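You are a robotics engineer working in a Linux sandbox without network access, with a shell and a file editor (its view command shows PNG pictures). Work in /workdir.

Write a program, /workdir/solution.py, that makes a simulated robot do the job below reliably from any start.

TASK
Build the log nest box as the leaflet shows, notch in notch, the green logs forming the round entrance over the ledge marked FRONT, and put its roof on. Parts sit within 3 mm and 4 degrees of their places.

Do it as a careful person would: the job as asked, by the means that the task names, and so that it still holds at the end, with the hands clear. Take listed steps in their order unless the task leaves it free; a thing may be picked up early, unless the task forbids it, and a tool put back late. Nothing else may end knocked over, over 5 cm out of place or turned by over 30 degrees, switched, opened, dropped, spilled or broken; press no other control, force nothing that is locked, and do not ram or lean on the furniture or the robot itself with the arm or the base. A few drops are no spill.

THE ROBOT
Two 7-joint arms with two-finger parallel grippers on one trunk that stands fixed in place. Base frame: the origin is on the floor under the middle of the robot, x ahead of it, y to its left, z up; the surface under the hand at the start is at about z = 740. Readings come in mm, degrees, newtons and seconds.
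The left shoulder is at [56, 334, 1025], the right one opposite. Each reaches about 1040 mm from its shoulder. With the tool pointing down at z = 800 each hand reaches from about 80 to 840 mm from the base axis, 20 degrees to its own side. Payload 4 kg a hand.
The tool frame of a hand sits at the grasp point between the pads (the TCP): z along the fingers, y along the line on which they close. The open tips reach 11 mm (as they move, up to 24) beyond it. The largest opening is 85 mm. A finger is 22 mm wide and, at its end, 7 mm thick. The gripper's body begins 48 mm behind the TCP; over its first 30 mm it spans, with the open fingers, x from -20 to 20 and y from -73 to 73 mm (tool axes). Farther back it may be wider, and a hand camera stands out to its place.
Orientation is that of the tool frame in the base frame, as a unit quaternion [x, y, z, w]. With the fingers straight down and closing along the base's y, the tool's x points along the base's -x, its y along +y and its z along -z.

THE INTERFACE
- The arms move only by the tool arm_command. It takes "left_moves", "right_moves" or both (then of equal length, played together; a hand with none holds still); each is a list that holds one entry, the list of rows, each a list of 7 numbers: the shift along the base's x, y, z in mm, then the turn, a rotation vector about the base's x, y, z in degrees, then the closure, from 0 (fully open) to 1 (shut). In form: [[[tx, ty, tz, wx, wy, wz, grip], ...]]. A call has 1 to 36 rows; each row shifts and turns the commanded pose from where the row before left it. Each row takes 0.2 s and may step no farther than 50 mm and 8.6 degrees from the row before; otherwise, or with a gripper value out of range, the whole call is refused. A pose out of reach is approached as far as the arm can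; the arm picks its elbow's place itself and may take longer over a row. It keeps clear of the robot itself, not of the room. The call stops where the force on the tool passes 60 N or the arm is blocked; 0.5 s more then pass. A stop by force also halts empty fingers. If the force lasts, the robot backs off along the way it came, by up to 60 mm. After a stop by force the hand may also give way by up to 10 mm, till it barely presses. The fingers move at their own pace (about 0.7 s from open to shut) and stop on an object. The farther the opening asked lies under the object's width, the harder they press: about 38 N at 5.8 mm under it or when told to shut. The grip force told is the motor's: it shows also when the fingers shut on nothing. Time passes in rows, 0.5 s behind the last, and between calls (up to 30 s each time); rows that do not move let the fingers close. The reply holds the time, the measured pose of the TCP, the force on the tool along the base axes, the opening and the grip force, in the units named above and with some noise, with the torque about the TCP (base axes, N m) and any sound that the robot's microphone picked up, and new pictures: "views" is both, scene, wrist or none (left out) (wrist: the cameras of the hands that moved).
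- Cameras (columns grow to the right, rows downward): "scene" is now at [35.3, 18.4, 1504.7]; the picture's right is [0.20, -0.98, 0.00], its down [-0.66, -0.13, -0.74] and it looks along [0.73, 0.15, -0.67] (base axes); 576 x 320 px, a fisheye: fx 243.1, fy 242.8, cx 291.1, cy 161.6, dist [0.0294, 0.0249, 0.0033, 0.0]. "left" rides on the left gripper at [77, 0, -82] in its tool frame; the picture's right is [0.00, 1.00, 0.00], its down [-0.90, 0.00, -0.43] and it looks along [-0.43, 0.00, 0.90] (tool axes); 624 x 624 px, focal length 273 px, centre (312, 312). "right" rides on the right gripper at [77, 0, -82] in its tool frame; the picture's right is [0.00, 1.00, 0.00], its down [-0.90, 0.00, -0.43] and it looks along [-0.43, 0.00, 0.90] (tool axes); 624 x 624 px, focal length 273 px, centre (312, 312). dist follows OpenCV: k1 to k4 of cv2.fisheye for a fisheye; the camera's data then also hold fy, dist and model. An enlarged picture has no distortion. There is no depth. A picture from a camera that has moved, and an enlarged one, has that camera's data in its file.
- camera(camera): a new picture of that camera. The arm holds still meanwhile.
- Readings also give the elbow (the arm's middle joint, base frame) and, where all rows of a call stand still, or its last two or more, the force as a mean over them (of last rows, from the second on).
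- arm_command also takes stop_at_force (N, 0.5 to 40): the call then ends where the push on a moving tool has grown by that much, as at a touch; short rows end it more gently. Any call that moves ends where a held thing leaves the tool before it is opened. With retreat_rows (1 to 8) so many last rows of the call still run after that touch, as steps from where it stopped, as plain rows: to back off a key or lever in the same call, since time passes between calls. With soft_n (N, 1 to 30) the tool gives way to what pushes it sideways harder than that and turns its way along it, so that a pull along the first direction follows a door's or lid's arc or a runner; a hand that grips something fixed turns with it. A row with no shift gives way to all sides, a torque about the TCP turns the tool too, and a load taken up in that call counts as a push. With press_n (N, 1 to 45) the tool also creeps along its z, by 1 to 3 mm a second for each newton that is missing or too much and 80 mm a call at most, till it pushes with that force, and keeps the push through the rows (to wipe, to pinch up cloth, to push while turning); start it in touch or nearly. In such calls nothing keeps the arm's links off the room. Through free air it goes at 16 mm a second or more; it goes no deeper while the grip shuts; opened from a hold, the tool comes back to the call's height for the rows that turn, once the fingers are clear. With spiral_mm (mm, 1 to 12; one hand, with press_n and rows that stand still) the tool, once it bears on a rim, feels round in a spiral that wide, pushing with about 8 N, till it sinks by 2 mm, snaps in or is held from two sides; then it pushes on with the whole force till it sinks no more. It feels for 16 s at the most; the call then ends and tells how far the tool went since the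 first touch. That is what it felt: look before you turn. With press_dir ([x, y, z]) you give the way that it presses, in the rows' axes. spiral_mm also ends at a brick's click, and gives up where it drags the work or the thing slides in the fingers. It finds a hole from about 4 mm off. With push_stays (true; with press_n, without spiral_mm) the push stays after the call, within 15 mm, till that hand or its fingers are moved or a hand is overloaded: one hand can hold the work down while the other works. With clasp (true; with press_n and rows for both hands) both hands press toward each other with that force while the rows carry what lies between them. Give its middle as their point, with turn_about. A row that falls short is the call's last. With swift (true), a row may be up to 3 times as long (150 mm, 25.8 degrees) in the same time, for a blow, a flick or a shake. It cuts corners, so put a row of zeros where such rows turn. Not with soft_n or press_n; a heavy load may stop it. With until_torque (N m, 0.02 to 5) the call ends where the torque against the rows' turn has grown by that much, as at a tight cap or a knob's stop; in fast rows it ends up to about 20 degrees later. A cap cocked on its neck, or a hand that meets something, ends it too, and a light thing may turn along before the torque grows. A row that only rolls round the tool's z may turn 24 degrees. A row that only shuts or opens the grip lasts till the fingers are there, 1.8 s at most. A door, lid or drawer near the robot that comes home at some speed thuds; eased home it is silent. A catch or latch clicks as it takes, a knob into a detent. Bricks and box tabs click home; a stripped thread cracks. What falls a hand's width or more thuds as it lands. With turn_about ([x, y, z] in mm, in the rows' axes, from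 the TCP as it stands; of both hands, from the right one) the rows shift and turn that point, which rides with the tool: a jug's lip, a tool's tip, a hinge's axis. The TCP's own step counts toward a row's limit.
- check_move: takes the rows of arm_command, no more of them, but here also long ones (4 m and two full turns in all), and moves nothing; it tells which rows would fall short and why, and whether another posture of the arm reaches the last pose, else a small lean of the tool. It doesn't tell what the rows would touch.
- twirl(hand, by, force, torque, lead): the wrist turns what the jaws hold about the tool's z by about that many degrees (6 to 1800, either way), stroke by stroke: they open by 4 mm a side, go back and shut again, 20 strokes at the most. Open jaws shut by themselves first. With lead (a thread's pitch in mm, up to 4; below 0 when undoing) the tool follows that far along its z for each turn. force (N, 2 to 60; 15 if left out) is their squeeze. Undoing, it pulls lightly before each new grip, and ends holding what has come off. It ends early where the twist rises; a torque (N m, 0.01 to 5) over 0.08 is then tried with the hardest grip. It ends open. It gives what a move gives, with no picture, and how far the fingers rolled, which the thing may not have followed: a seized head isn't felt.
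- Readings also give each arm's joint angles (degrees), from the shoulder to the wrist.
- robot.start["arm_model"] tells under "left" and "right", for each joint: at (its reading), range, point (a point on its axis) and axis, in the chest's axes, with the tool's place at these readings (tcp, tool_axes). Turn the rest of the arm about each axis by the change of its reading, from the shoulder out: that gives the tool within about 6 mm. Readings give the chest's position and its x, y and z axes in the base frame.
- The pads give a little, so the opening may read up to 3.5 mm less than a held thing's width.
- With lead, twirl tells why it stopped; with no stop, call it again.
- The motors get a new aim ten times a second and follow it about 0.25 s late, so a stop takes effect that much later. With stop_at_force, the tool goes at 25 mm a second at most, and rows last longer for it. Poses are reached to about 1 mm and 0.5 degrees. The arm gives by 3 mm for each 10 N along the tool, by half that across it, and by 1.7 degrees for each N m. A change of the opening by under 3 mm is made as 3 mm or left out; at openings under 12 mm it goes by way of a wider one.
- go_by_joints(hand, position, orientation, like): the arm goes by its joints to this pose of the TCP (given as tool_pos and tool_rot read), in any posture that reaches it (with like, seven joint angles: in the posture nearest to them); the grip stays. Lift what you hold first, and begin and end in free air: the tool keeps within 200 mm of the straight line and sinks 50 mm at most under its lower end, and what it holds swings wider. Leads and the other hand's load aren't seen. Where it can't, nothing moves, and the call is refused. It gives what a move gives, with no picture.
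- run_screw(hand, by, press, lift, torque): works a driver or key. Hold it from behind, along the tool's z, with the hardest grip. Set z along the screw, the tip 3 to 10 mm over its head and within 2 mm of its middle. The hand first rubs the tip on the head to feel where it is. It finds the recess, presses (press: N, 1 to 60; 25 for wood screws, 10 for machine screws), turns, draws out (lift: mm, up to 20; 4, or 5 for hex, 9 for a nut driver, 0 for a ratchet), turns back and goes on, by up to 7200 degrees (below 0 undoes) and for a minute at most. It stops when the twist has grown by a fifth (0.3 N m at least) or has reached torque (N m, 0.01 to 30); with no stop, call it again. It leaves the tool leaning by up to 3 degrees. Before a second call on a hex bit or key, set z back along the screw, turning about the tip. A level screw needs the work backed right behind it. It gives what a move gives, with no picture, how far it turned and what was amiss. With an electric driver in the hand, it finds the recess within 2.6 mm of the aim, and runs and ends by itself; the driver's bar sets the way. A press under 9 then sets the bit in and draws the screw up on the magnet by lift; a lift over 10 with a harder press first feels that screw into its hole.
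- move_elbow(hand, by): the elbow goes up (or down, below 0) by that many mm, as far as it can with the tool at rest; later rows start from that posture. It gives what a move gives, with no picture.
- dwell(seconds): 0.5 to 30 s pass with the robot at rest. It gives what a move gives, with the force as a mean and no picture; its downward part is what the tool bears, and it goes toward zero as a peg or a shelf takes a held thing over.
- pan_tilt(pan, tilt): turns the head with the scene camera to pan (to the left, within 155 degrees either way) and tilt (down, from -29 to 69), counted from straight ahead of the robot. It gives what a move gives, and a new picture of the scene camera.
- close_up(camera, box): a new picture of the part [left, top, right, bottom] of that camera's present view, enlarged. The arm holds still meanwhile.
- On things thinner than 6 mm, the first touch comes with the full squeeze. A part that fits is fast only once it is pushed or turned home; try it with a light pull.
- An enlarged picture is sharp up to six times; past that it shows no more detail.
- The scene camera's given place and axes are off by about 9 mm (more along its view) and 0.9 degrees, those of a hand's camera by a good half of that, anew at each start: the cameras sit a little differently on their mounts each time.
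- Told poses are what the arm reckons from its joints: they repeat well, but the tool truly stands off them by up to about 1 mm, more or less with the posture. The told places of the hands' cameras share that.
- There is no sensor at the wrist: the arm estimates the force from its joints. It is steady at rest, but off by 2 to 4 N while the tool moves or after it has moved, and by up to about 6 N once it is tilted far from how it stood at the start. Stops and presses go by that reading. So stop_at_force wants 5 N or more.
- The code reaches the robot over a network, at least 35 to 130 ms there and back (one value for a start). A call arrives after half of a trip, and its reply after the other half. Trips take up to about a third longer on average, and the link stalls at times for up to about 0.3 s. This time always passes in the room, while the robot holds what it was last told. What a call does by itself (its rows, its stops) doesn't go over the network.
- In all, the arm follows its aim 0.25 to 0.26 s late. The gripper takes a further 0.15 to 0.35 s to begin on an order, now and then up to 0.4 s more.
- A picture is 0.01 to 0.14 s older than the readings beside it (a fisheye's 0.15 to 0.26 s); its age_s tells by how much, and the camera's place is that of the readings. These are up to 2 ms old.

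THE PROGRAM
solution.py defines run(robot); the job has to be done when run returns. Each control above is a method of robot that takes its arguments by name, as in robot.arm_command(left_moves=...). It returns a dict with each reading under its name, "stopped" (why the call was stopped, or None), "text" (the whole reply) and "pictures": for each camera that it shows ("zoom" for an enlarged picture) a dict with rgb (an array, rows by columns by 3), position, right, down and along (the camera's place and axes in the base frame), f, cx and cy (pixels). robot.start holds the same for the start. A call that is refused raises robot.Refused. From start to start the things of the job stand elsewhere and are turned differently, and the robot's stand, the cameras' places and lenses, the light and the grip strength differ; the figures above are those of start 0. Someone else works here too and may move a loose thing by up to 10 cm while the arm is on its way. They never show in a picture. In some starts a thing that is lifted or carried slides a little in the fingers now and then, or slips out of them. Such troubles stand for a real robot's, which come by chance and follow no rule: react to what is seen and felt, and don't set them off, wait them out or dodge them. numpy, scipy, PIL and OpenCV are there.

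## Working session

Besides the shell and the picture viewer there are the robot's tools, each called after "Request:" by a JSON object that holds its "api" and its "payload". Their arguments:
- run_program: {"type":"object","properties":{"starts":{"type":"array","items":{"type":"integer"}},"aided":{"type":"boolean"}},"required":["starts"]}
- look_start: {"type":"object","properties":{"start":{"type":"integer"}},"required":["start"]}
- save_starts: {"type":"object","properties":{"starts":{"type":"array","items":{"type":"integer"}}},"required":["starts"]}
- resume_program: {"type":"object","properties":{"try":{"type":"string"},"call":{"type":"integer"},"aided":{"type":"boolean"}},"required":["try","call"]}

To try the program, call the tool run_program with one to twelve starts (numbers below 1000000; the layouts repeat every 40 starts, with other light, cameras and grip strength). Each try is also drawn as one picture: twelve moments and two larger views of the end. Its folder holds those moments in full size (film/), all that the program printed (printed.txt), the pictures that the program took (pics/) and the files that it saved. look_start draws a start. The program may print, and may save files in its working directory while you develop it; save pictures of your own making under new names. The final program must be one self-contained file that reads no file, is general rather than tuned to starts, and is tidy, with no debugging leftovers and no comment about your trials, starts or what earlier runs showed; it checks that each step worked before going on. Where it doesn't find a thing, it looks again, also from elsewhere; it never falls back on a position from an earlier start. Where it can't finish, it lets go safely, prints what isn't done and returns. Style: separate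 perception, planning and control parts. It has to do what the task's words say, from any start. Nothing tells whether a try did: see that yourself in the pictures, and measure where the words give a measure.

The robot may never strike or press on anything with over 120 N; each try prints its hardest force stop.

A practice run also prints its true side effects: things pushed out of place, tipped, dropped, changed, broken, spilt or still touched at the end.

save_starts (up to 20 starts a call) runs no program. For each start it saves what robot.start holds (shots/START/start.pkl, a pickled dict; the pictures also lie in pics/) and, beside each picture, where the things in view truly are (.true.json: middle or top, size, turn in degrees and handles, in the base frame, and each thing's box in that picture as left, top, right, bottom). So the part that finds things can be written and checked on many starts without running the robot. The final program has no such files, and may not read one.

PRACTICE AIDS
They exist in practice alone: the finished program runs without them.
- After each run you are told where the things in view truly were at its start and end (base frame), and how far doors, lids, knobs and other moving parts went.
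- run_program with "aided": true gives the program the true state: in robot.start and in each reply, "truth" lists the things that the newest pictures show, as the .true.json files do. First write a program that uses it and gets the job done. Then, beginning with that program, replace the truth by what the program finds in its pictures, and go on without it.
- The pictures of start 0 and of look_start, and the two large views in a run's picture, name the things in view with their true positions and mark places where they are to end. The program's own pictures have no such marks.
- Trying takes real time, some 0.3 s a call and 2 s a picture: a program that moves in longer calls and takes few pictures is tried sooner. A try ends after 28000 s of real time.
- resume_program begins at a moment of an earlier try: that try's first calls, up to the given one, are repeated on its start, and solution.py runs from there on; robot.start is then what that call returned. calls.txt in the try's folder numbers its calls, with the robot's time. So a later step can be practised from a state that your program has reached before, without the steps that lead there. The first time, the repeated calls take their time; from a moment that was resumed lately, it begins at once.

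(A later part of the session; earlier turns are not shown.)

```bash
cd /workdir && cat src/6_job.py
```

```text
# ======================================================================================
# The job
# ======================================================================================

OVER_ALL = TABLE_Z + 105    # an empty hand travels above the tallest loose part
ATTEMPTS = 24               # steps that may be spent on filling one slot
LIFT = 46.0                 # a part is lifted clear of the loose logs before it is carried


class GiveUp(Exception):
    """The job can't be finished."""


def trace(*words):  # dev
    pass  # dev
def show(parts):  # dev
    return "; ".join(f"{p.kind.name} {p.pose[:3, 3].round()} {deviation(frame(p.pose[:3, 3], heading(p.pose)), p.pose)[3:5].round()} {heading(p.pose):.0f} r{getattr(p, 'rating', 0):.2f}" for p in parts)  # dev
for _kind, _name in zip(KINDS, "wall up down gable roof WALLFLAT GREENFLAT GABLEFLAT".split()):  # dev
    _kind.name = _name  # dev


class Builder:
    """Builds the box; it keeps what is known of the loose parts and of the box so far."""

    def __init__(self, robot):
        self.arms = {hand: Arm(robot, hand) for hand in ("left", "right")}
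        self.slots = leaflet()
        self.loose, self.built = [], []
        self.out = []           # the arms that are out over the table
        self.grasp = None
        self.planner = None

    def empty_slots(self):
        return self.slots[len(self.built[1:]):]

    def missing(self):
        return still_needed([slot.kind for slot in self.empty_slots()], self.loose)

    def back_limit(self):
        return self.built[0].pose[0, 3] + BEHIND

    # ---- getting about

    def park(self, arm):
        rest = tool_at((450, arm.reach.side * 420, TABLE_Z + 290))
        arm.move(*self.way(arm, rest) if self.built else [rest])
        self.out = [other for other in self.out if other is not arm]

    def take_turn(self, arm):
        for other in self.out:
            if other is not arm:
                self.park(other)
        self.out = [arm]

    def way(self, arm, goal, grasp=None, floor=OVER_ALL):
        """Poses that lead to the goal clear of everything known."""
        points = hand_skin(45)
        if grasp:
            points, floor = np.concatenate([hand_skin(grasp.kind.width), grasp.load()]), TABLE_Z + LIFT - grasp.SAG
        skyline = Skyline(self.built + self.loose, BERTH)
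        return route(arm.reach, arm.commanded, goal, points, skyline, self.back_limit(), floor)

    def travel(self, arm, goal, grasp=None, floor=OVER_ALL, **options):
        """Goes to the goal, with the other arm out of the way; gives the view from there."""
        self.take_turn(arm)
        return arm.move(*self.way(arm, goal, grasp, floor), look=True, **options)

    # ---- finding things

    def get_bearings(self):
        """Finds the base, calibrates the hand cameras on it and finds the parts."""
        for arm in self.arms.values():
            self.park(arm)
        views, base = [], None
        for arm in self.arms.values():
            reckoned, seen = self.calibrate_on_base(arm)
            base = reckoned if base is None else base
            arm.correction = base @ inverse(reckoned)
            arm.commanded = arm.correction @ arm.commanded
            views += [view.calibrate(arm.mount_error).reframe(arm.correction) for view in seen]
        self.built = [Part(BASE, base)]
        table = TableMap(views)
        self.planner = Planner({hand: arm.reach for hand, arm in self.arms.items()}, self.built[0], table.top())
        self.loose = find_parts(table, self.missing(), self.built, self.planner.top, 0.42)
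        trace("start missing", [kind.name for kind in self.missing()])  # dev

    def calibrate_on_base(self, arm):
        """Finds the base with an arm and calibrates its camera on it; gives the base's pose and the views taken."""
        self.take_turn(arm)
        wide, close = [], []
        for round_ in range(3):
            views = [arm.move(pose, look=True) for pose in survey_poses(arm.reach, round_)]
            if not wide:
                arm.tint = np.median([view.table_tint() for view in views], axis=0)
                views = [view.balance(arm.tint) for view in views]
            wide += views
            if (base := find_base(wide)) is None:
                continue
            self.built = [Part(BASE, base)]
            poses = viewing_poses(arm.reach, base[:3, 3], TABLE_Z + 150 + 25 * round_, base[0, 3] + BEHIND / 2)
            close += [self.travel(arm, pose) for pose in poses]
            if result := calibrate(close + facing(wide, base, 2), base):
                arm.mount_error, base = result
                trace(arm.hand, arm.mount_error, base[:3, 3], heading(base))  # dev
                return frame((*base[:2, 3], TABLE_Z), heading(base)), wide + close
            arm.rise(100)
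        raise GiveUp("the base was not found")

    def neighbours(self, part):
        return [other for other in self.built + self.loose if other is not part and distance(other.pose, part.pose) < 260]

    def confirm(self, part, view):
        """Refines a loose part's pose; tells whether the view shows it there."""
        others = self.neighbours(part)
        if part.astray():
            pose = locate([view], part.kind, part.pose, others, IN_PLACE, (4, 3), against_table=False)
        else:
            pose = locate([view], part.kind, part.pose, others, ON_TABLE)
        rating = support([view], part.kind, pose, others) or 0.0
        trace("  look", rating, deviation(part.pose, pose)[[0, 1, 5]])  # dev
        if rating > 0.42:
            part.pose = pose
        return rating > 0.42

    def in_box(self, views, count):
        """Whether the views bear out that the slot after count built parts is filled."""
        goal, below = self.planner.finished[count], self.built[:count]
        pose = locate(views, goal.kind, goal.pose, below, IN_PLACE, (4, 3), against_table=False)
        rating = support(views, goal.kind, pose, below + self.built[count + 1:]) or 0.0
        trace("  check", deviation(goal.pose, pose), rating)  # dev
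        return rating > 0.4

    def note_filled(self):
        self.built.append(self.planner.finished[len(self.built)])

    def take_stock(self, table, doubted, least):
        """Finds the doubted loose parts anew on the table, and the missing ones."""
        self.loose = [part for part in self.loose if part not in doubted]
        former = [part for part in doubted if not part.astray()]
        found = find_parts(table, self.missing(), self.built + self.loose, self.planner.top, least, former)
        self.loose += found
        trace("found", show([p for p in found if not any(p.kind is q.kind and distance(p.pose, q.pose) < 3 for q in doubted)]), "missing", [kind.name for kind in self.missing()])  # dev

    def take_strays(self, relief, table):
        """Finds the missing parts in a relief; those that have landed in their slots count as built."""
        found = find_strays(relief, table, self.missing(), self.built + self.loose)
        trace("strays", show(found))  # dev
        self.loose += found
        for goal in self.planner.finished[len(self.built):]:
            seated = [part for part in found if part.kind is goal.kind and part.lies_at(goal.pose)]
            if not seated:
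                break
            self.loose.remove(seated[0])
            self.note_filled()
            trace("IN ITS SLOT")  # dev

    def look_round(self, place):
        """Looks at a place from several sides, for what has changed there."""
        near = [part for part in self.built + self.loose if distance(part.pose, place) < 260]
        height = max([TABLE_Z + 170] + [part.pose[2, 3] + 80 for part in near])
        point = (*place[:2, 3], TABLE_Z + 30)
        poses = {arm: viewing_poses(arm.reach, point, height, self.back_limit()) for arm in self.arms.values()}
        arm = max(poses, key=lambda arm: 200 * len(poses[arm]) + arm.reach.side * place[1, 3])
        groups = [[self.travel(arm, goal, opening=0) for goal in stereo_poses(arm.reach, pose)] for pose in poses[arm]]
        if not groups:
            return
        table = TableMap([group[0] for group in groups])
        if distance(place, self.built[0].pose) < 170:
            for count in range(len(self.built))[1:][-2:]:
                if count < len(self.built) and not self.in_box(table.views, count):
                    self.built = self.built[:count]
        self.take_stock(table, [part for part in self.loose if distance(part.pose, place) < 130], 0.65)
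        if self.missing():
            self.take_strays(Relief(groups, place, self.planner.top), table)

    def survey(self, arm, round_):
        """Looks over an arm's side of the table for parts that have moved, and closer at what may be a missing one."""
        def near(view, part):
            return distance(view.camera, part.pose) < 200

        table = TableMap([self.travel(arm, pose) for pose in survey_poses(arm.reach, round_)])
        shown = [part for part in self.loose if sum(near(view, part) for view in facing(table.views, part.pose)) > 1]
        self.take_stock(table, [part for part in shown if not part.astray()], 0.6)
        for clue in find_clues(table, self.missing(), self.built + self.loose, self.planner.top)[:3]:
            if self.missing():
                trace("clue", clue[:2, 3])  # dev
                self.look_round(clue)

    def search(self, place):
        """Looks round a place and then farther, until nothing is missing."""
        self.look_round(place)
        arms = sorted(self.arms.values(), key=lambda arm: -arm.reach.side * place[1, 3])
        for round_, arm in itertools.product(range(2), arms):
            if self.missing():
                self.survey(arm, round_)

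    # ---- handling parts

    def approach(self, transfer):
        """Brings the open hand over a part; tells whether the part is where it was thought to be."""
        arm, part = self.arms[transfer.hand], transfer.part
        planned, skin = part.pose, hand_skin(transfer.opening)
        low = hovering(planned @ transfer.hold, skin, Skyline(self.built + self.loose, BERTH))
        high = arm.reach.eased(raised(low, max(OVER_ALL - apply(low, skin)[:, 2].min(), 0)))
        for goal, floor in ((high, OVER_ALL), (low, TABLE_Z)):
            if not self.confirm(part, self.travel(arm, goal, floor=floor, opening=transfer.opening)):
                self.loose.remove(part)
                self.search(planned)
                return False
            if np.abs(deviation(planned, part.pose)).max() > 5:
                return False
        return True

    def pick(self, transfer):
        """Takes the part that the hand is over and lifts it; tells whether it has it."""
        arm, part = self.arms[transfer.hand], transfer.part
        meant, tool = copy.copy(part), part.pose @ transfer.hold
        above = raised(tool, arm.commanded[2, 3] - tool[2, 3])
        if not arm.feel_to(above, tool):
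            view = arm.grip(0, look=True)
            trace("  grip", arm.opening, deviation(tool, arm.pose), arm.force)  # dev
            if part.astray():
                gripped = abs(arm.opening - part.kind.width) < 16 and arm.opening > 8
            else:
                gripped = (abs(arm.opening - part.kind.width) < 2.5 and self.confirm(part, view)
                           and abs(deviation(meant.pose, part.pose)[0]) < 3)
            if gripped:
                if not part.astray():
                    arm.off_centre.append(deviation(arm.pose, part.pose @ transfer.hold)[1])
                seen = np.mean([(inverse(sight.pose) @ arm.pose)[:3, 3] for sight in (meant, part)], axis=0)
                along, _, up = seen - transfer.hold[:3, 3]
                self.grasp = Grasp(arm, part.kind, frame((along, 0, up)) @ transfer.hold, view,
                                   refuge=transfer.goal if part.astray() else part.pose)
                self.loose.remove(part)
                uphill = part.pose[:3, 0] * part.pose[2, 0]
                arm.move(arm.reach.eased(frame(15 * uphill + (0, 0, LIFT)) @ arm.commanded), speed=14)
                return True
            arm.grip(min(max(transfer.opening, arm.opening + 8), 85))
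        trace("NO GRIP")  # dev
        self.planner.fruitless.append(tool)
        arm.move(above, speed=15)
        self.loose.remove(part)
        self.search(part.pose)
        return False

    def carry(self, goal):
        """Brings the held part over a pose, and sees how it sits in the fingers."""
        grasp = self.grasp
        hover = hovering(goal @ grasp.hold, grasp.load(), Skyline(self.built + self.loose, BERTH))
        grasp.check(self.travel(grasp.arm, hover, grasp))

    def let_go(self):
        """Opens the fingers and lifts them off the part; gives the view from there."""
        arm, kind, self.grasp = self.grasp.arm, self.grasp.kind, None
        arm.grip(min(max(kind.openings[0], arm.opening + 12), 85))
        return arm.rise(50, look=True)

    def set_down(self, goal, look_again=False):
        """Leaves the held part on the table."""
        grasp = self.grasp
        self.carry(goal)
        height = grasp.let_down(goal)
        self.let_go()
        if look_again or not grasp.firm or height > 2.5:
            self.search(goal)
        else:
            self.loose.append(Part(grasp.kind, goal))

    def set_in(self, goal):
        """Sets the held part in its slot; if it hangs badly or doesn't go in, it is put back."""
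        self.carry(goal)
        if not self.grasp.firm or not self.grasp.seat(goal):
            trace("PUT BACK")  # dev
            self.set_down(self.grasp.refuge)
            self.look_round(goal)
        elif self.in_box([self.let_go()], len(self.built)):
            self.note_filled()
        else:
            trace("NOT SEEN IN SLOT")  # dev
            self.search(goal)

    def hand_over(self, transfer):
        """Passes the held part to the other hand, which sets it down with another face up."""
        grasp, onward = self.grasp, transfer.onward
        giver, taker = grasp.arm, self.arms[onward.hand]
        grasp.check(self.travel(giver, transfer.goal @ grasp.hold, grasp))
        if grasp.firm:
            tool = giver.pose @ inverse(grasp.hold) @ inverse(transfer.goal) @ onward.part.pose @ onward.hold
            ready = tool @ frame((0, 0, -70))
            self.out.append(taker)
            taker.move(*self.way(taker, ready @ frame((0, 0, -60)), floor=TABLE_Z), ready, opening=onward.opening)
            if not taker.feel_to(tool):
                view = taker.grip(0, look=True)
                if abs(taker.opening - onward.part.kind.width) < 2.5:
                    self.grasp = Grasp(taker, onward.part.kind, onward.hold, view, refuge=onward.goal)
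            trace("HANDOVER", self.grasp is not grasp, taker.opening, deviation(tool, taker.pose), taker.force, giver.force)  # dev
            leaver = taker if self.grasp is grasp else giver
            leaver.grip(min(leaver.opening + 24, 85))
            leaver.back_off(130)
            self.park(leaver)
        self.set_down(self.grasp.refuge)

    def push(self, push):
        """Shoves a part out of a tight place and finds where it has gone."""
        arm = self.arms[push.hand]
        above = hovering(push.start, hand_skin(0), Skyline(self.built + self.loose, BERTH))
        self.travel(arm, above, floor=TABLE_Z, opening=0)
        blocked = arm.feel_to(push.start, force=8) or arm.feel_to(push.end, force=8)
        trace("  pushed", blocked, step_between(push.end, arm.pose), arm.force)  # dev
        self.planner.fruitless.append(push.start)
        back = step_between(arm.commanded, push.start)[:3] * (1, 1, 0)
        arm.move(frame(back * min(8 / (np.linalg.norm(back) + 0.1), 1)) @ arm.commanded, speed=8)
        arm.rise(50)
        self.loose.remove(push.part)
        self.search(push.part.pose if blocked else push.goal)

    def carry_out(self, step):
        if isinstance(step, Push):
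            self.push(step)
        elif self.approach(step) and self.pick(step):
            if step.slot:
                self.set_in(step.goal)
            elif step.onward:
                self.hand_over(step)
            else:
                self.set_down(step.goal, look_again=step.part.astray())

    # ---- the job as a whole

    def get_clear(self):
        """Draws the hands back from where they were stopped, and sets down what they still hold."""
        for arm in self.out:
            if not (self.grasp and self.grasp.arm is arm) and arm.opening > 8:
                arm.grip(min(arm.opening + 10, 85))
            arm.rise(40) if len(self.out) == 1 else arm.back_off(70)
        if self.grasp and self.grasp.holding():
            self.set_down(self.grasp.refuge)
        self.grasp = None

    def recover(self):
        """After a drop or a bump: gets clear and finds what has changed."""
        place = (self.grasp.arm if self.grasp else self.out[0]).pose
        trace("DROPPED at", place[:3, 3])  # dev
        self.get_clear()
        self.search(place)

    def next_step(self):
        """The next thing to do; if there is none, the whole table is looked over once more."""
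        if not (step := self.planner.next_step(self.loose, self.built)):
            trace("NO STEP")  # dev
            self.planner.fruitless.clear()
            self.look_round(self.built[0].pose)
            for arm in self.arms.values():
                self.survey(arm, 2)
            if self.empty_slots() and not (step := self.planner.next_step(self.loose, self.built)):
                raise GiveUp("no part that fits is within reach")
        return step

    def fill_next_slot(self):
        slot, upset = self.empty_slots()[0], False
        for _ in range(ATTEMPTS):
            try:
                if upset:
                    self.recover()
                elif step := self.next_step():
                    trace("PUSH" if isinstance(step, Push) else step.slot.name if step.slot else "TURN" if step.onward else "relay", step.part.kind.name, step.hand, step.part.pose[:3, 3], self.arms[step.hand].reach.angles(step.start if isinstance(step, Push) else step.part.pose @ step.hold), *((step.start[:3, 3], step.end[:3, 3]) if isinstance(step, Push) else (step.hold[:3, 3], step.opening)), step.goal[:3, 3] if isinstance(step, Push) or not step.slot else "")  # dev
                    self.carry_out(step)
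                upset = False
            except Stopped as stop:
                trace("STOPPED", stop)  # dev
                upset = True
            if slot not in self.empty_slots():
                return
        raise GiveUp("a part could not be set in")

    def build(self):
        self.get_bearings()
        if self.missing():
            self.search(self.built[0].pose)
        while self.empty_slots():
            self.fill_next_slot()

    def withdraw(self):
        """Ends with the hands empty and clear of the work."""
        if self.grasp:
            self.get_clear()
        for arm in self.out:
            self.park(arm)


def run(robot):
    builder = Builder(robot)
    for stage in (builder.build, builder.withdraw):
        try:
            stage()
        except (GiveUp, Stopped) as reason:
            print("Stopped early:", reason)
    if builder.empty_slots():
        print("Not done:", "; ".join(slot.name for slot in builder.empty_slots()))
```

```bash
cd /workdir && cat src/4_planning.py
```

```text
# ======================================================================================
# Planning
# ======================================================================================

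PITCHES = (0, 10, 20, 30, 38, 45, 52, 60)
LEANS = (0, -3, 3, -6, 6)   # of a part about its length as it is set in, to gain reach
BERTH = 14.0                # the room that travelling keeps
BEHIND = 140.0              # the hands cross the table no farther behind the box's axis than this
AWKWARD_COST = 8.0          # of a hold at a part's end or by its top
RELAY_COST = 14.0           # of setting a part down on the way and taking it anew
ROOM_ROUND_PART = Solid([box((-85, 85), (-45, 45), (-35, 35))]).surfaces(8.0)[0]


def tool_at(position, yaw=0.0, pitch=0.0):
    """The tool pointing down, its camera toward yaw and its fingers swung that way by pitch."""
    return frame(position, yaw, pitch, 180)


def tool_for_camera(position, yaw, pitch):
    """The tool's pose that puts its camera at a position."""
    return tool_at(position, yaw, pitch) @ frame((-77, 0, 82))


class Reach:
    """How comfortably an arm gets its tool to poses, with the elbow up."""

    def __init__(self, start, hand):
        model = start["arm_model"][hand]
        shoulder, elbow, wrist = np.array(model["point"])[[1, 3, 5]]
        self.shoulder = np.array(model["point"][0]) * (1, 1, 0) + (0, 0, shoulder[2]) + start["chest position"]
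        self.upper, self.fore = np.linalg.norm(elbow - shoulder), np.linalg.norm(wrist - elbow)
        self.hand = np.linalg.norm(model["tcp"] - wrist)
        self.side = np.sign(self.shoulder[1])
        self.roll_sign = -np.sign(np.dot(model["axis"][6], np.array(model["tool_axes"])[2]))

    def wrist(self, tool):
        return tool[..., :3, 3] - self.hand * tool[..., :3, 2]

    def azimuth(self, tool):
        out = self.wrist(tool) - self.shoulder
        return np.degrees(np.arctan2(out[..., 1], out[..., 0]))

    def posture(self, tool):
        """The reach to spare, the wrist's downward bend and the hand's roll."""
        out = self.wrist(tool) - self.shoulder
        span, level = np.linalg.norm(out, axis=-1), np.linalg.norm(out[..., :2], axis=-1)
        corner = np.arccos(np.clip((self.fore ** 2 + span ** 2 - self.upper ** 2) / (2 * self.fore * span), -1, 1))
        dip = np.arctan2(tool[..., 2, 2], (tool[..., :2, 2] * out[..., :2]).sum(axis=-1) / level)
        roll = wrap(np.degrees(np.arctan2(tool[..., 1, 0], tool[..., 0, 0])) - self.azimuth(tool))
        return self.upper + self.fore - span, np.degrees(np.arctan2(out[..., 2], level) - corner - dip), roll

    def strain(self, tool):
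        """0 for an easy pose, more near full stretch or a straight wrist, infinite out of reach."""
        spare, bend, roll = self.posture(tool)
        strain = ((45 - spare).clip(0) / 14) ** 2 + ((28 - bend).clip(0) / 8) ** 2 + (roll / 150) ** 2
        return np.where((9 < spare) & (spare < 405) & (10 < bend) & (bend < 112) & (abs(roll) < 135), strain, np.inf)

    def eased(self, tool):
        """The pose, drawn in where it is too far and pitched less where the wrist would be straight."""
        for _ in range(30):
            spare, bend, _ = self.posture(tool)
            if spare < 8:
                inward = (self.shoulder - self.wrist(tool)) * (1, 1, 0)
                tool = frame(4 * inward / np.linalg.norm(inward)) @ tool
            elif (bend < 10 or spare > 405) and tool[2, 0] > 0:
                tool = tool @ frame(pitch=3)
            else:
                break
        return tool

    def angles(self, tool):
        """The tool's yaw, counted on as the wrist's range allows, and its pitch and roll."""
        yaw, pitch, roll = Rotation.from_matrix(tool[:3, :3]).as_euler("ZYX", degrees=True)
        return np.array([self.azimuth(tool) + wrap(yaw - self.azimuth(tool)), -pitch, roll % 360])


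class Skyline:
    """How high the table and some parts rise, mm by mm, with the parts grown by a margin."""

    def __init__(self, parts, margin):
        pieces = [apply(part.pose, piece) for part in parts for piece in part.kind.bulk.pieces]
        corners = np.concatenate(pieces)[:, :2]
        self.origin = np.floor(corners.min(axis=0) - margin - 3)
        self.heights = np.full(np.int32(corners.max(axis=0) + margin + 4 - self.origin), TABLE_Z + margin)
        for piece in pieces:
            low = np.int32(piece[:, :2].min(axis=0) - margin - self.origin)
            high = np.int32(piece[:, :2].max(axis=0) + margin + 2 - self.origin)
            window = slice(low[0], high[0]), slice(low[1], high[1])
            cells = np.moveaxis(np.mgrid[window], 0, -1) + self.origin
            outline, faces = ConvexHull(piece[:, :2]).equations, ConvexHull(piece).equations
            faces = faces[faces[:, 2] > 0.02]
            top = ((margin - faces[:, 3] - cells @ faces[:, :2].T) / faces[:, 2]).min(axis=-1)
            inside = (cells @ outline[:, :2].T + outline[:, 2]).max(axis=-1) <= margin
            self.heights[window] = np.maximum(self.heights[window], top.clip(max=piece[:, 2].max() + margin) * inside)

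    def headroom(self, poses, points):
        """How far the points could sink from each pose; below 0, how far they have to rise."""
        if poses.ndim > 2:
            return np.array([self.headroom(pose, points) for pose in poses])
        return self.clearances(poses, points).min()

    def clearances(self, pose, points):
        """How high above the skyline a pose puts each point."""
        points = apply(pose, points)
        cells = np.rint(points[:, :2] - self.origin).astype(int).clip(0, np.array(self.heights.shape) - 1)
        return points[:, 2] - self.heights[cells[:, 0], cells[:, 1]]


def covered(part, others):
    """Whether a part reaches under another, so that it can't be lifted."""
    near = [other for other in others if distance(other.pose, part.pose) < 220]
    return bool(near) and Skyline(near, -3.0).headroom(part.pose, part.kind.skin) < -20


def hovering(tool, points, skyline):
    """The pose straight above the given one at which the points just clear the skyline."""
    return raised(tool, max(-skyline.headroom(tool, points), 0))


def route(reach, start, goal, points, skyline, back_limit, floor=TABLE_Z):
    """Poses from start to goal along which the points clear the skyline and the floor."""
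    def line(a, b):
        ends = [np.concatenate([tool[:3, 3], reach.angles(tool)]) for tool in (a, b)]
        span = np.abs(ends[1] - ends[0])
        count = int(max(np.linalg.norm(span[:2]) / 12, span[3:].max() / 4)) + 2
        return [frame(point[:3], *point[3:]) for point in np.linspace(*ends, count)]

    def in_front(tool):
        return frame((min(back_limit - apply(tool, points)[:, 0].max(), 0), 0, 0)) @ tool

    crossing = line(start, goal)
    if len(crossing) > 4:
        crossing = [in_front(tool) for tool in line(in_front(start), in_front(goal))]
    poses = np.array(line(start, crossing[0]) + crossing + line(crossing[-1], goal))
    for _ in range(2):
        lowest = apply(poses, points)[..., 2].min(axis=1)
        heights = poses[:, 2, 3] + np.maximum(-skyline.headroom(poses, points), floor - lowest).clip(0)
        heights = np.minimum(np.maximum.accumulate(heights), np.maximum.accumulate(heights[::-1])[::-1])
        gone = np.cumsum(np.linalg.norm(np.diff(poses[:, :2, 3], axis=0, prepend=poses[:1, :2, 3]), axis=1))
        poses[:, 2, 3] = (heights - 0.8 * np.abs(gone - gone[:, None])).max(axis=1)
        poses = np.array([reach.eased(tool) for tool in poses])
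    return [*poses, goal]


def viewing_poses(reach, point, height, back_limit, count=5):
    """Tool poses at a height that see a point from ways as unlike each other as the arm can take."""
    poses = []
    for yaw, pitch in itertools.product(range(-160, 161, 20), (0, 15, 30, 45)):
        pose = tool_for_camera(point, yaw, pitch)
        sight = pose[:3, :3] @ (-0.23, 0, 0.97)
        pose = frame(sight * (height - pose[2, 3]) / sight[2]) @ pose
        if reach.strain(pose) < 2.5 and max(apply(pose, HAND_FITTINGS[0])[:, 0]) < back_limit:
            poses.append(pose)
    chosen = sorted(poses, key=lambda pose: abs(heading(pose)))[:1]
    while len(chosen) < min(count, len(poses)):
        chosen.append(max(poses, key=lambda pose: min(np.linalg.norm(step_between(pose, other)[3:])
                                                      for other in chosen)))
    return sorted(chosen, key=heading)


def stereo_poses(reach, pose):
    """A pose and two beside it, for telling depth."""
    inward = np.sign(reach.shoulder - reach.wrist(pose))
    return [pose, frame((0, 28 * inward[1], 0)) @ pose, frame((-28, 0, 0)) @ pose]


def survey_poses(reach, round_=0):
    """Tool poses that look over an arm's side of the table; each round looks from other places."""
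    shift, yaw = ((0, 0), (-45, -25), (55, 25))[round_ % 3]
    places = ((580, 460), (750, 400), (750, 190), (580, 260), (580, 50))
    return [tool_for_camera((x - abs(shift), reach.side * (y + shift), TABLE_Z + 360), reach.side * yaw, 15)
            for x, y in places]


@functools.cache
def holds(kind):
    """The tool's poses on a part, in the part's frame, and how awkward each is."""
    plain = [(offset, kind.tip_z, pitch, (offset / 30) ** 2) for offset in kind.offsets for pitch in PITCHES]
    awkward = [(*place, pitch, AWKWARD_COST) for place in kind.awkward for pitch in PITCHES[:6:2]]
    to_tcp = frame((0, 0, 10 - finger_reach(kind.width)))
    poses, costs = [], []
    for yaw, (offset, tip_z, pitch, cost) in itertools.product((0,) if kind.two_way else (0, 180), plain + awkward):
        z = tip_z + 10 * np.cos(np.radians(pitch)) + 11 * np.sin(np.radians(pitch))
        poses.append(frame(yaw=yaw) @ tool_at((offset, 0, z), 0, pitch) @ to_tcp)
        costs.append(((pitch - 15) / 28) ** 2 + cost)
    return np.array(poses), np.array(costs)


def cheapest(costs):
    return np.unravel_index(costs.argmin(), costs.shape)


def resembling(tools, tool):
    return (np.linalg.norm(tools[..., :3, 3] - tool[:3, 3], axis=-1) < 8) & (tools[..., :3, 2] @ tool[:3, 2] > 0.98)


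class Access:
    """What it costs each hand, with each hold, to take a part from a pose or to leave it there."""

    def __init__(self, reaches, kind, pose, skylines, leans=(0,)):
        self.tools = stances(kind, pose, leans)[:, None] @ holds(kind)[0]
        above = raised(self.tools, kind.drop_in + BERTH + 2)
        strain = np.array([np.maximum(reach.strain(self.tools), reach.strain(above)) for reach in reaches])
        self.openings = np.zeros(self.tools.shape[:2])
        for opening in kind.openings:
            untried = np.isfinite(strain).any(axis=0) & (self.openings == 0)
            clear = [skyline.headroom(self.tools[untried], hand_skin(opening)) >= 0 for skyline in skylines]
            self.openings[untried] = opening * np.all(clear, axis=0)
        tightness = np.where(self.openings > 0, ((kind.openings[0] - self.openings) / 5) ** 2, np.inf)
        self.by_stance = strain + tightness + (np.resize(leans, (len(self.tools), 1)) / 2.2) ** 2
        self.costs = self.by_stance.min(axis=1) + holds(kind)[1] / 2

    def rule_out(self, tools):
        """Bars the holds that would bring the tool to these poses."""
        for tool in tools:
            self.costs[:, resembling(self.tools, tool).any(axis=0)] = np.inf

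    def grip(self, hand, hold):
        """The tool's pose and the opening that suit a hand and a hold best."""
        stance = self.by_stance[hand, :, hold].argmin()
        return self.tools[stance, hold], self.openings[stance, hold]


class Handover:
    """What it costs each hand, with each hold, to pass a part to the other, which takes it a quarter turn round.

    The part lies along x at the meeting place, and each hand slants to its own side.
    """

    def __init__(self, reaches, kind, turns, places):
        def strain(reach, tools):
            slanted = (reach.side * tools[:, 1, 2] < -0.3) & (tools[:, 2, 2] < -0.3) & (tools[:, 0, 0] > 0)
            return np.where(slanted, reach.strain(tools), np.inf)

        def stations(tools):
            return apply(tools, [(0, 0, 14), (0, 0, -70)])[..., 0]

        gives = holds(kind)[0]
        self.costs, self.ways = np.full((2, len(gives)), np.inf), {}
        for (turned, relative), giver, place, yaw, roll in itertools.product(turns, (0, 1), places, (0, 180), (-45, 45)):
            meeting = frame(place, yaw, 0, roll)
            for stance in stances(turned, relative):
                takes, awkwardness = stance @ holds(turned)[0], holds(turned)[1]
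                apart = stations(gives)[:, None] - stations(takes)
                clear = (apart * np.sign(apart[..., :1]) >= (38, 60)).all(axis=-1)
                giving = strain(reaches[giver], meeting @ gives) + holds(kind)[1] / 2
                taking = strain(reaches[1 - giver], meeting @ takes) + awkwardness / 2
                costs = np.where(clear, giving[:, None] + taking, np.inf) + (place[2] - TABLE_Z) / 25 + abs(place[1]) / 150
                for hold in np.flatnonzero(costs.min(axis=1) < self.costs[giver]):
                    self.costs[giver, hold] = costs[hold].min()
                    self.ways[giver, hold] = meeting, Part(turned, meeting @ stance), costs[hold].argmin()


@dataclass
class Transfer:
    """One pick and place: of a part, by a hand, to a slot, to the other hand or else to a spot on the table."""
    part: Part
    hand: str
    hold: np.ndarray                    # the tool's pose in the part's frame
    opening: float
    goal: np.ndarray                    # the part's pose at the end
    slot: Slot | None = None
    onward: "Transfer | None" = None    # the other hand's share


@dataclass
class Push:
    """A shove with the shut fingertips that gets a part out of a tight place."""
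    part: Part
    hand: str
    start: np.ndarray                   # the tool's poses
    end: np.ndarray
    goal: np.ndarray                    # the part's likely pose at the end


def contacts(part):
    """Points on a part's ends and sides, each with the level direction of a push there."""
    ends, sides, _ = zip(part.kind.shape.low, part.kind.shape.high)
    places = [((x, 0, 0), (-np.sign(x), 0, 0)) for x in ends]
    places += [((x, y, 0), (0, -np.sign(y), 0)) for x in (-74, -35, 0, 35, 74) for y in sides]
    for point, inward in places:
        way = part.pose[:3, :3] @ inward * (1, 1, 0)
        if np.linalg.norm(way) > 0.5:
            yield apply(part.pose, point), way / np.linalg.norm(way)


def pushed(pose, point, way, length):
    """Where a bar slides when a point of it is pushed some length along a way."""
    lever, gyration = np.cross(point - pose[:3, 3], way)[2], 48.0
    share = length / (gyration ** 2 + lever ** 2)
    return shifted(pose, (*way * share * gyration ** 2, 0, 0, np.degrees(share * lever)))


def pushing_tools(tip, way):
    """Tool poses, leaning every way, that have the shut fingertips at about a point."""
    leans = [(0, 0)] + list(itertools.product(range(0, 360, 30), (20, 35, 50)))
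    ahead = np.degrees(np.arctan2(way[1], way[0]))
    return np.array([frame(tip + (0, 0, rise), ahead + side, lean) @ tool_at((0, 0, finger_reach(0)), spin - side)
                     for (side, lean), spin, rise in itertools.product(leans, range(0, 360, 45), (-4, 3))])


class Planner:
    """Chooses which part goes where next, and how."""

    def __init__(self, reaches, base, top):
        self.hands, self.reaches = list(reaches), list(reaches.values())
        self.base, self.top, self.slots = base, top, leaflet()
        self.back = base.pose[0, 3] + BEHIND + 45       # parts are kept this side of the leaflet
        self.finished = [base] + [Part(slot.kind, base.pose @ slot.pose) for slot in self.slots]
        self.after_step = {slot.step: Skyline(self.finished[:index + 2], 5.0)
                           for index, slot in enumerate(self.slots[:-1])}
        self.after_step[self.slots[-1].step] = self.after_step[self.slots[-2].step]
        self.placing = {}
        for count, slot in enumerate(self.slots, 2):
            access = Access(self.reaches, slot.kind, base.pose @ slot.pose, [Skyline(self.finished[:count], 1.0)], LEANS)
            access.costs[:, holds(slot.kind)[1] >= AWKWARD_COST] = np.inf
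            self.placing[slot] = access
        self.loose, self.built, self.picking = [], [], {}
        self.fruitless = []     # tool poses at which a grip or a push came to nothing

    def next_step(self, loose, built):
        """The next transfer or push: strays are laid on the table, fallen parts stood up, and then slots filled."""
        self.loose, self.built = loose, built
        present = Skyline(built + loose, 1.0)
        self.picking = {part: Access(self.reaches, part.kind, part.pose, [present]) for part in loose}
        for part, access in self.picking.items():
            access.rule_out(self.fruitless)
            if covered(part, built + self.others(part)):
                access.costs += np.inf
        for part in sorted(filter(Part.astray, loose), key=lambda part: -part.pose[2, 3]):
            if step := self.relay(part, 0) or self.freeing(part):
                return step
        slots = self.slots[len(built) - 1:]
        needed, there = Counter(slot.kind for slot in slots), Counter(part.kind for part in loose)
        for part in loose:
            if there[part.kind] > needed[part.kind] and not part.astray():
                turns = [turn for turn in part.kind.turns if (needed - there)[turn[0]]] or part.kind.turns
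                if step := self.turning(part, turns) or self.freeing(part):
                    return step
        return self.building(slots)

    def transfer(self, part, hand, hold, tool, **ending):
        """The transfer that takes a loose part and brings the tool to a pose."""
        taking, opening = self.picking[part].grip(hand, hold)
        on_part = inverse(part.pose) @ taking
        return Transfer(part, self.hands[hand], on_part, opening, tool @ inverse(on_part), **ending)

    def placement(self, part, placing, slot=None):
        costs = self.picking[part].costs + placing.costs
        if np.isinf(costs).all():
            return None
        return self.transfer(part, *cheapest(costs), placing.grip(*cheapest(costs))[0], slot=slot)

    def building(self, slots):
        """A transfer toward filling the first slot, unless a part has to be got out of the growing box's way."""
        @functools.cache
        def later(part, step):
            if step > 2 and distance(part.pose, self.base.pose) > 340:
                return later(part, 2)
            return Access(self.reaches, part.kind, part.pose, [self.after_step[step]])

        costs = np.full((len(self.loose), len(slots)), 1e4)
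        for (i, part), (j, slot) in itertools.product(enumerate(self.loose), enumerate(slots)):
            if part.kind is slot.kind and not part.astray():
                picks, places = (later(part, slot.step) if j else self.picking[part]).costs, self.placing[slot].costs
                relayed = RELAY_COST + places.min() + min(picks.min(), RELAY_COST if j else 1e3)
                crowding = np.exp(-distance(part.pose, self.base.pose) / 300)
                costs[i, j] = min((picks + places).min(), relayed, 1e3) + 0.1 * j * crowding
        pairs = {slots[j]: self.loose[i] for i, j in zip(*linear_sum_assignment(costs)) if costs[i, j] < 1e4}
        for slot, part in pairs.items():
            if slot is not slots[0] and later(part, slots[0].step).costs.min() >= AWKWARD_COST:
                if rescue := self.relay(part, self.placing[slot].costs):
                    return rescue
        if slots[0] not in pairs:
            return None
        part, placing = pairs[slots[0]], self.placing[slots[0]]
        picks = self.picking[part].costs
        if (picks + placing.costs).min() >= RELAY_COST + picks.min() + placing.costs.min():
            if relay := self.relay(part, placing.costs):
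                return relay
        return self.placement(part, placing, slots[0]) or self.freeing(part)

    def turning(self, part, turns):
        """A transfer toward giving a part a quarter turn about its length, from hand to hand."""
        handover = Handover(self.reaches, part.kind, turns, self.meeting_places(part))
        costs = self.picking[part].costs + handover.costs
        if np.isinf(costs).all():
            return self.relay(part, handover.costs)
        giver, hold = cheapest(costs)
        meeting, turned, taking = handover.ways[giver, hold]
        arriving = np.full((2, len(holds(turned.kind)[0])), np.inf)
        arriving[1 - giver, taking] = 0
        spot = self.best_spot(turned, arriving, 0, part)
        if spot is None:
            return None
        on_part = holds(turned.kind)[0][taking]
        onward = Transfer(turned, self.hands[1 - giver], on_part, min(turned.kind.width + 26, 85),
                          spot.grip(1 - giver, taking)[0] @ inverse(on_part))
        return self.transfer(part, giver, hold, meeting @ holds(part.kind)[0][hold], onward=onward)

    def meeting_places(self, part):
        """Points at which two slanted hands could meet, each as low as the other parts allow."""
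        tools = [frame(roll=-45 * reach.side) @ tool_at((x, 0, 20), 0, pitch)
                 for reach in self.reaches for x, pitch in ((-40, 38), (0, 15), (50, 0))]
        room = np.concatenate([apply(tool, hand_skin(50)) for tool in tools] + [ROOM_ROUND_PART])
        places = np.array([frame((self.base.pose[0, 3] + x, y, TABLE_Z))
                           for x in (-120, -70, -20, 30) for y in range(-360, 361, 45)])
        heights = -Skyline(self.built + self.others(part), 1.5 * BERTH).headroom(places, room)
        return places[:, :3, 3] + np.outer(heights, (0, 0, 1))

    def freeing(self, part):
        """A step toward getting the fingers at a part: a neighbour is taken away, or else the part is pushed."""
        def gap(other):
            return other.kind.bulk.distance(apply(inverse(other.pose) @ part.pose, part.kind.skin)).min()

        if np.isinf(self.picking[part].costs).all():
            for other in sorted(self.others(part), key=gap):
                if gap(other) < other.kind.elbow_room and (relay := self.relay(other, 0)):
                    return relay
        return self.pushing(part)

    def pushing(self, part):
        """The push that leaves a part easiest to take, without driving it into the box or out of bounds."""
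        def hindrance(pose):
            crowding = np.exp(-nearby.query(apply(pose, skin)[:, :2])[0] / 25).mean()
            grip = Access(self.reaches, part.kind, pose, [roomy]).costs.min()
            return crowding + 2 * max(jam(filled, pose), 0) + min(grip / 40, 0.6)

        def jam(skyline, pose):
            return (skyline.clearances(pose, skin) < -2).mean() - (skyline.clearances(part.pose, skin) < -2).mean()

        def trespass(pose):
            return max(self.beyond_bounds(part.kind, pose) + 20, 0)

        around, skin = self.built + self.others(part), part.kind.skin
        nearby = KDTree(np.concatenate([apply(other.pose, other.kind.skin)[:, :2] for other in around]))
        fixed, own = Skyline(self.built, -2.0), Skyline([part], 2.0)
        filled, kept_off, roomy = (Skyline(around, margin) for margin in (-2.0, 2.0, 4.0))
        height = part.pose[2, 3] - part.at_rest()[2, 3]
        options = []
        for point, way in contacts(part):
            tools = pushing_tools(point - 18 * way, way)
            usable = [own.headroom(tools, hand_skin(0)) >= 0, tools[:, 0, 3] < self.back]
            usable += [~resembling(tools, tool) for tool in self.fruitless]
            tools, strain = tools[np.all(usable, axis=0)], 0.0
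            for travel in range(0, 121, 10):
                moved, pose = frame(way * travel) @ tools, pushed(part.pose, point, way, max(travel - 10, 0))
                fallen = frame(way * height * travel / 120) @ pose
                strain = np.maximum(strain, [reach.strain(moved) for reach in self.reaches])
                clear = np.isfinite(strain).any(axis=0)
                clear[clear] = kept_off.headroom(moved[clear], hand_skin(0)) >= 0
                tools, moved, strain = tools[clear], moved[clear], strain[:, clear]
                if (not clear.any() or jam(fixed, pose) > 0.01 or abs(step_between(part.pose, pose)[5]) > 40
                        or trespass(fallen) > trespass(part.pose) + 10):
                    break
                if travel > 20:
                    effort = strain / 60 + np.arccos(-tools[:, 2, 2]) / 20 + (tools[:, 2, 3] - point[2]) / 1000
                    hand, index = cheapest(effort)
                    cost = hindrance(pose) + trespass(fallen) / 100 + travel * (1 + height / 20) / 1500 + effort.min()
                    options.append((cost, Push(part, self.hands[hand], tools[index], moved[index], pose)))
        return min(options, key=lambda pair: pair[0], default=(0, None))[1]

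    def beyond_bounds(self, kind, poses):
        """How far a part at each pose would stand over the table's edge or too far behind the box."""
        corners = apply(poses, kind.bulk.pieces[0])
        return np.maximum(self.top.distance(corners), corners[..., 0] - self.back).max(axis=-1)

    def others(self, part):
        return [other for other in self.loose if other is not part]

    def relay(self, part, onward):
        """A transfer to a free spot from which the part can go on at the onward costs, if there is one."""
        spot = self.best_spot(part, self.picking[part].costs, onward, part)
        return spot and self.placement(part, spot)

    def best_spot(self, part, arriving, onward, leaving):
        """The access to the free spot that is cheapest to come to and to go on from, once a loose part has left."""
        def cost(access):
            return (arriving + access.costs).min() + (access.costs + onward).min()

        def rough_cost(spot):
            return cost(Access(self.reaches, part.kind, spot, [])) + distance(spot, part.pose) / 300

        if np.isinf(arriving).all():
            return None
        others = self.others(leaving)
        skylines = [Skyline(self.finished[:-1] + others, 3.0)]
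        spots = sorted(self.free_spots(part.kind, others), key=rough_cost)[:40]
        best = min((Access(self.reaches, part.kind, spot, skylines) for spot in spots), key=cost, default=None)
        return best if best and np.isfinite(cost(best)) else None

    def free_spots(self, kind, others):
        """Poses on the table at which a part would have room all round, even beside the finished box."""
        skyline = Skyline(self.finished + others, kind.elbow_room)
        grid = itertools.product(np.arange(-240, BEHIND, 30), np.arange(-570, 571, 30),
                                 range(-90, 90 if kind.two_way else 270, 30))
        spots = np.array([resting(kind, *apply(self.base.pose, (x, y, 0))[:2], yaw) for x, y, yaw in grid])
        spots = spots[self.beyond_bounds(kind, spots) < -40]
        return list(spots[skyline.headroom(spots, kind.skin) > -kind.elbow_room - 0.5])
```

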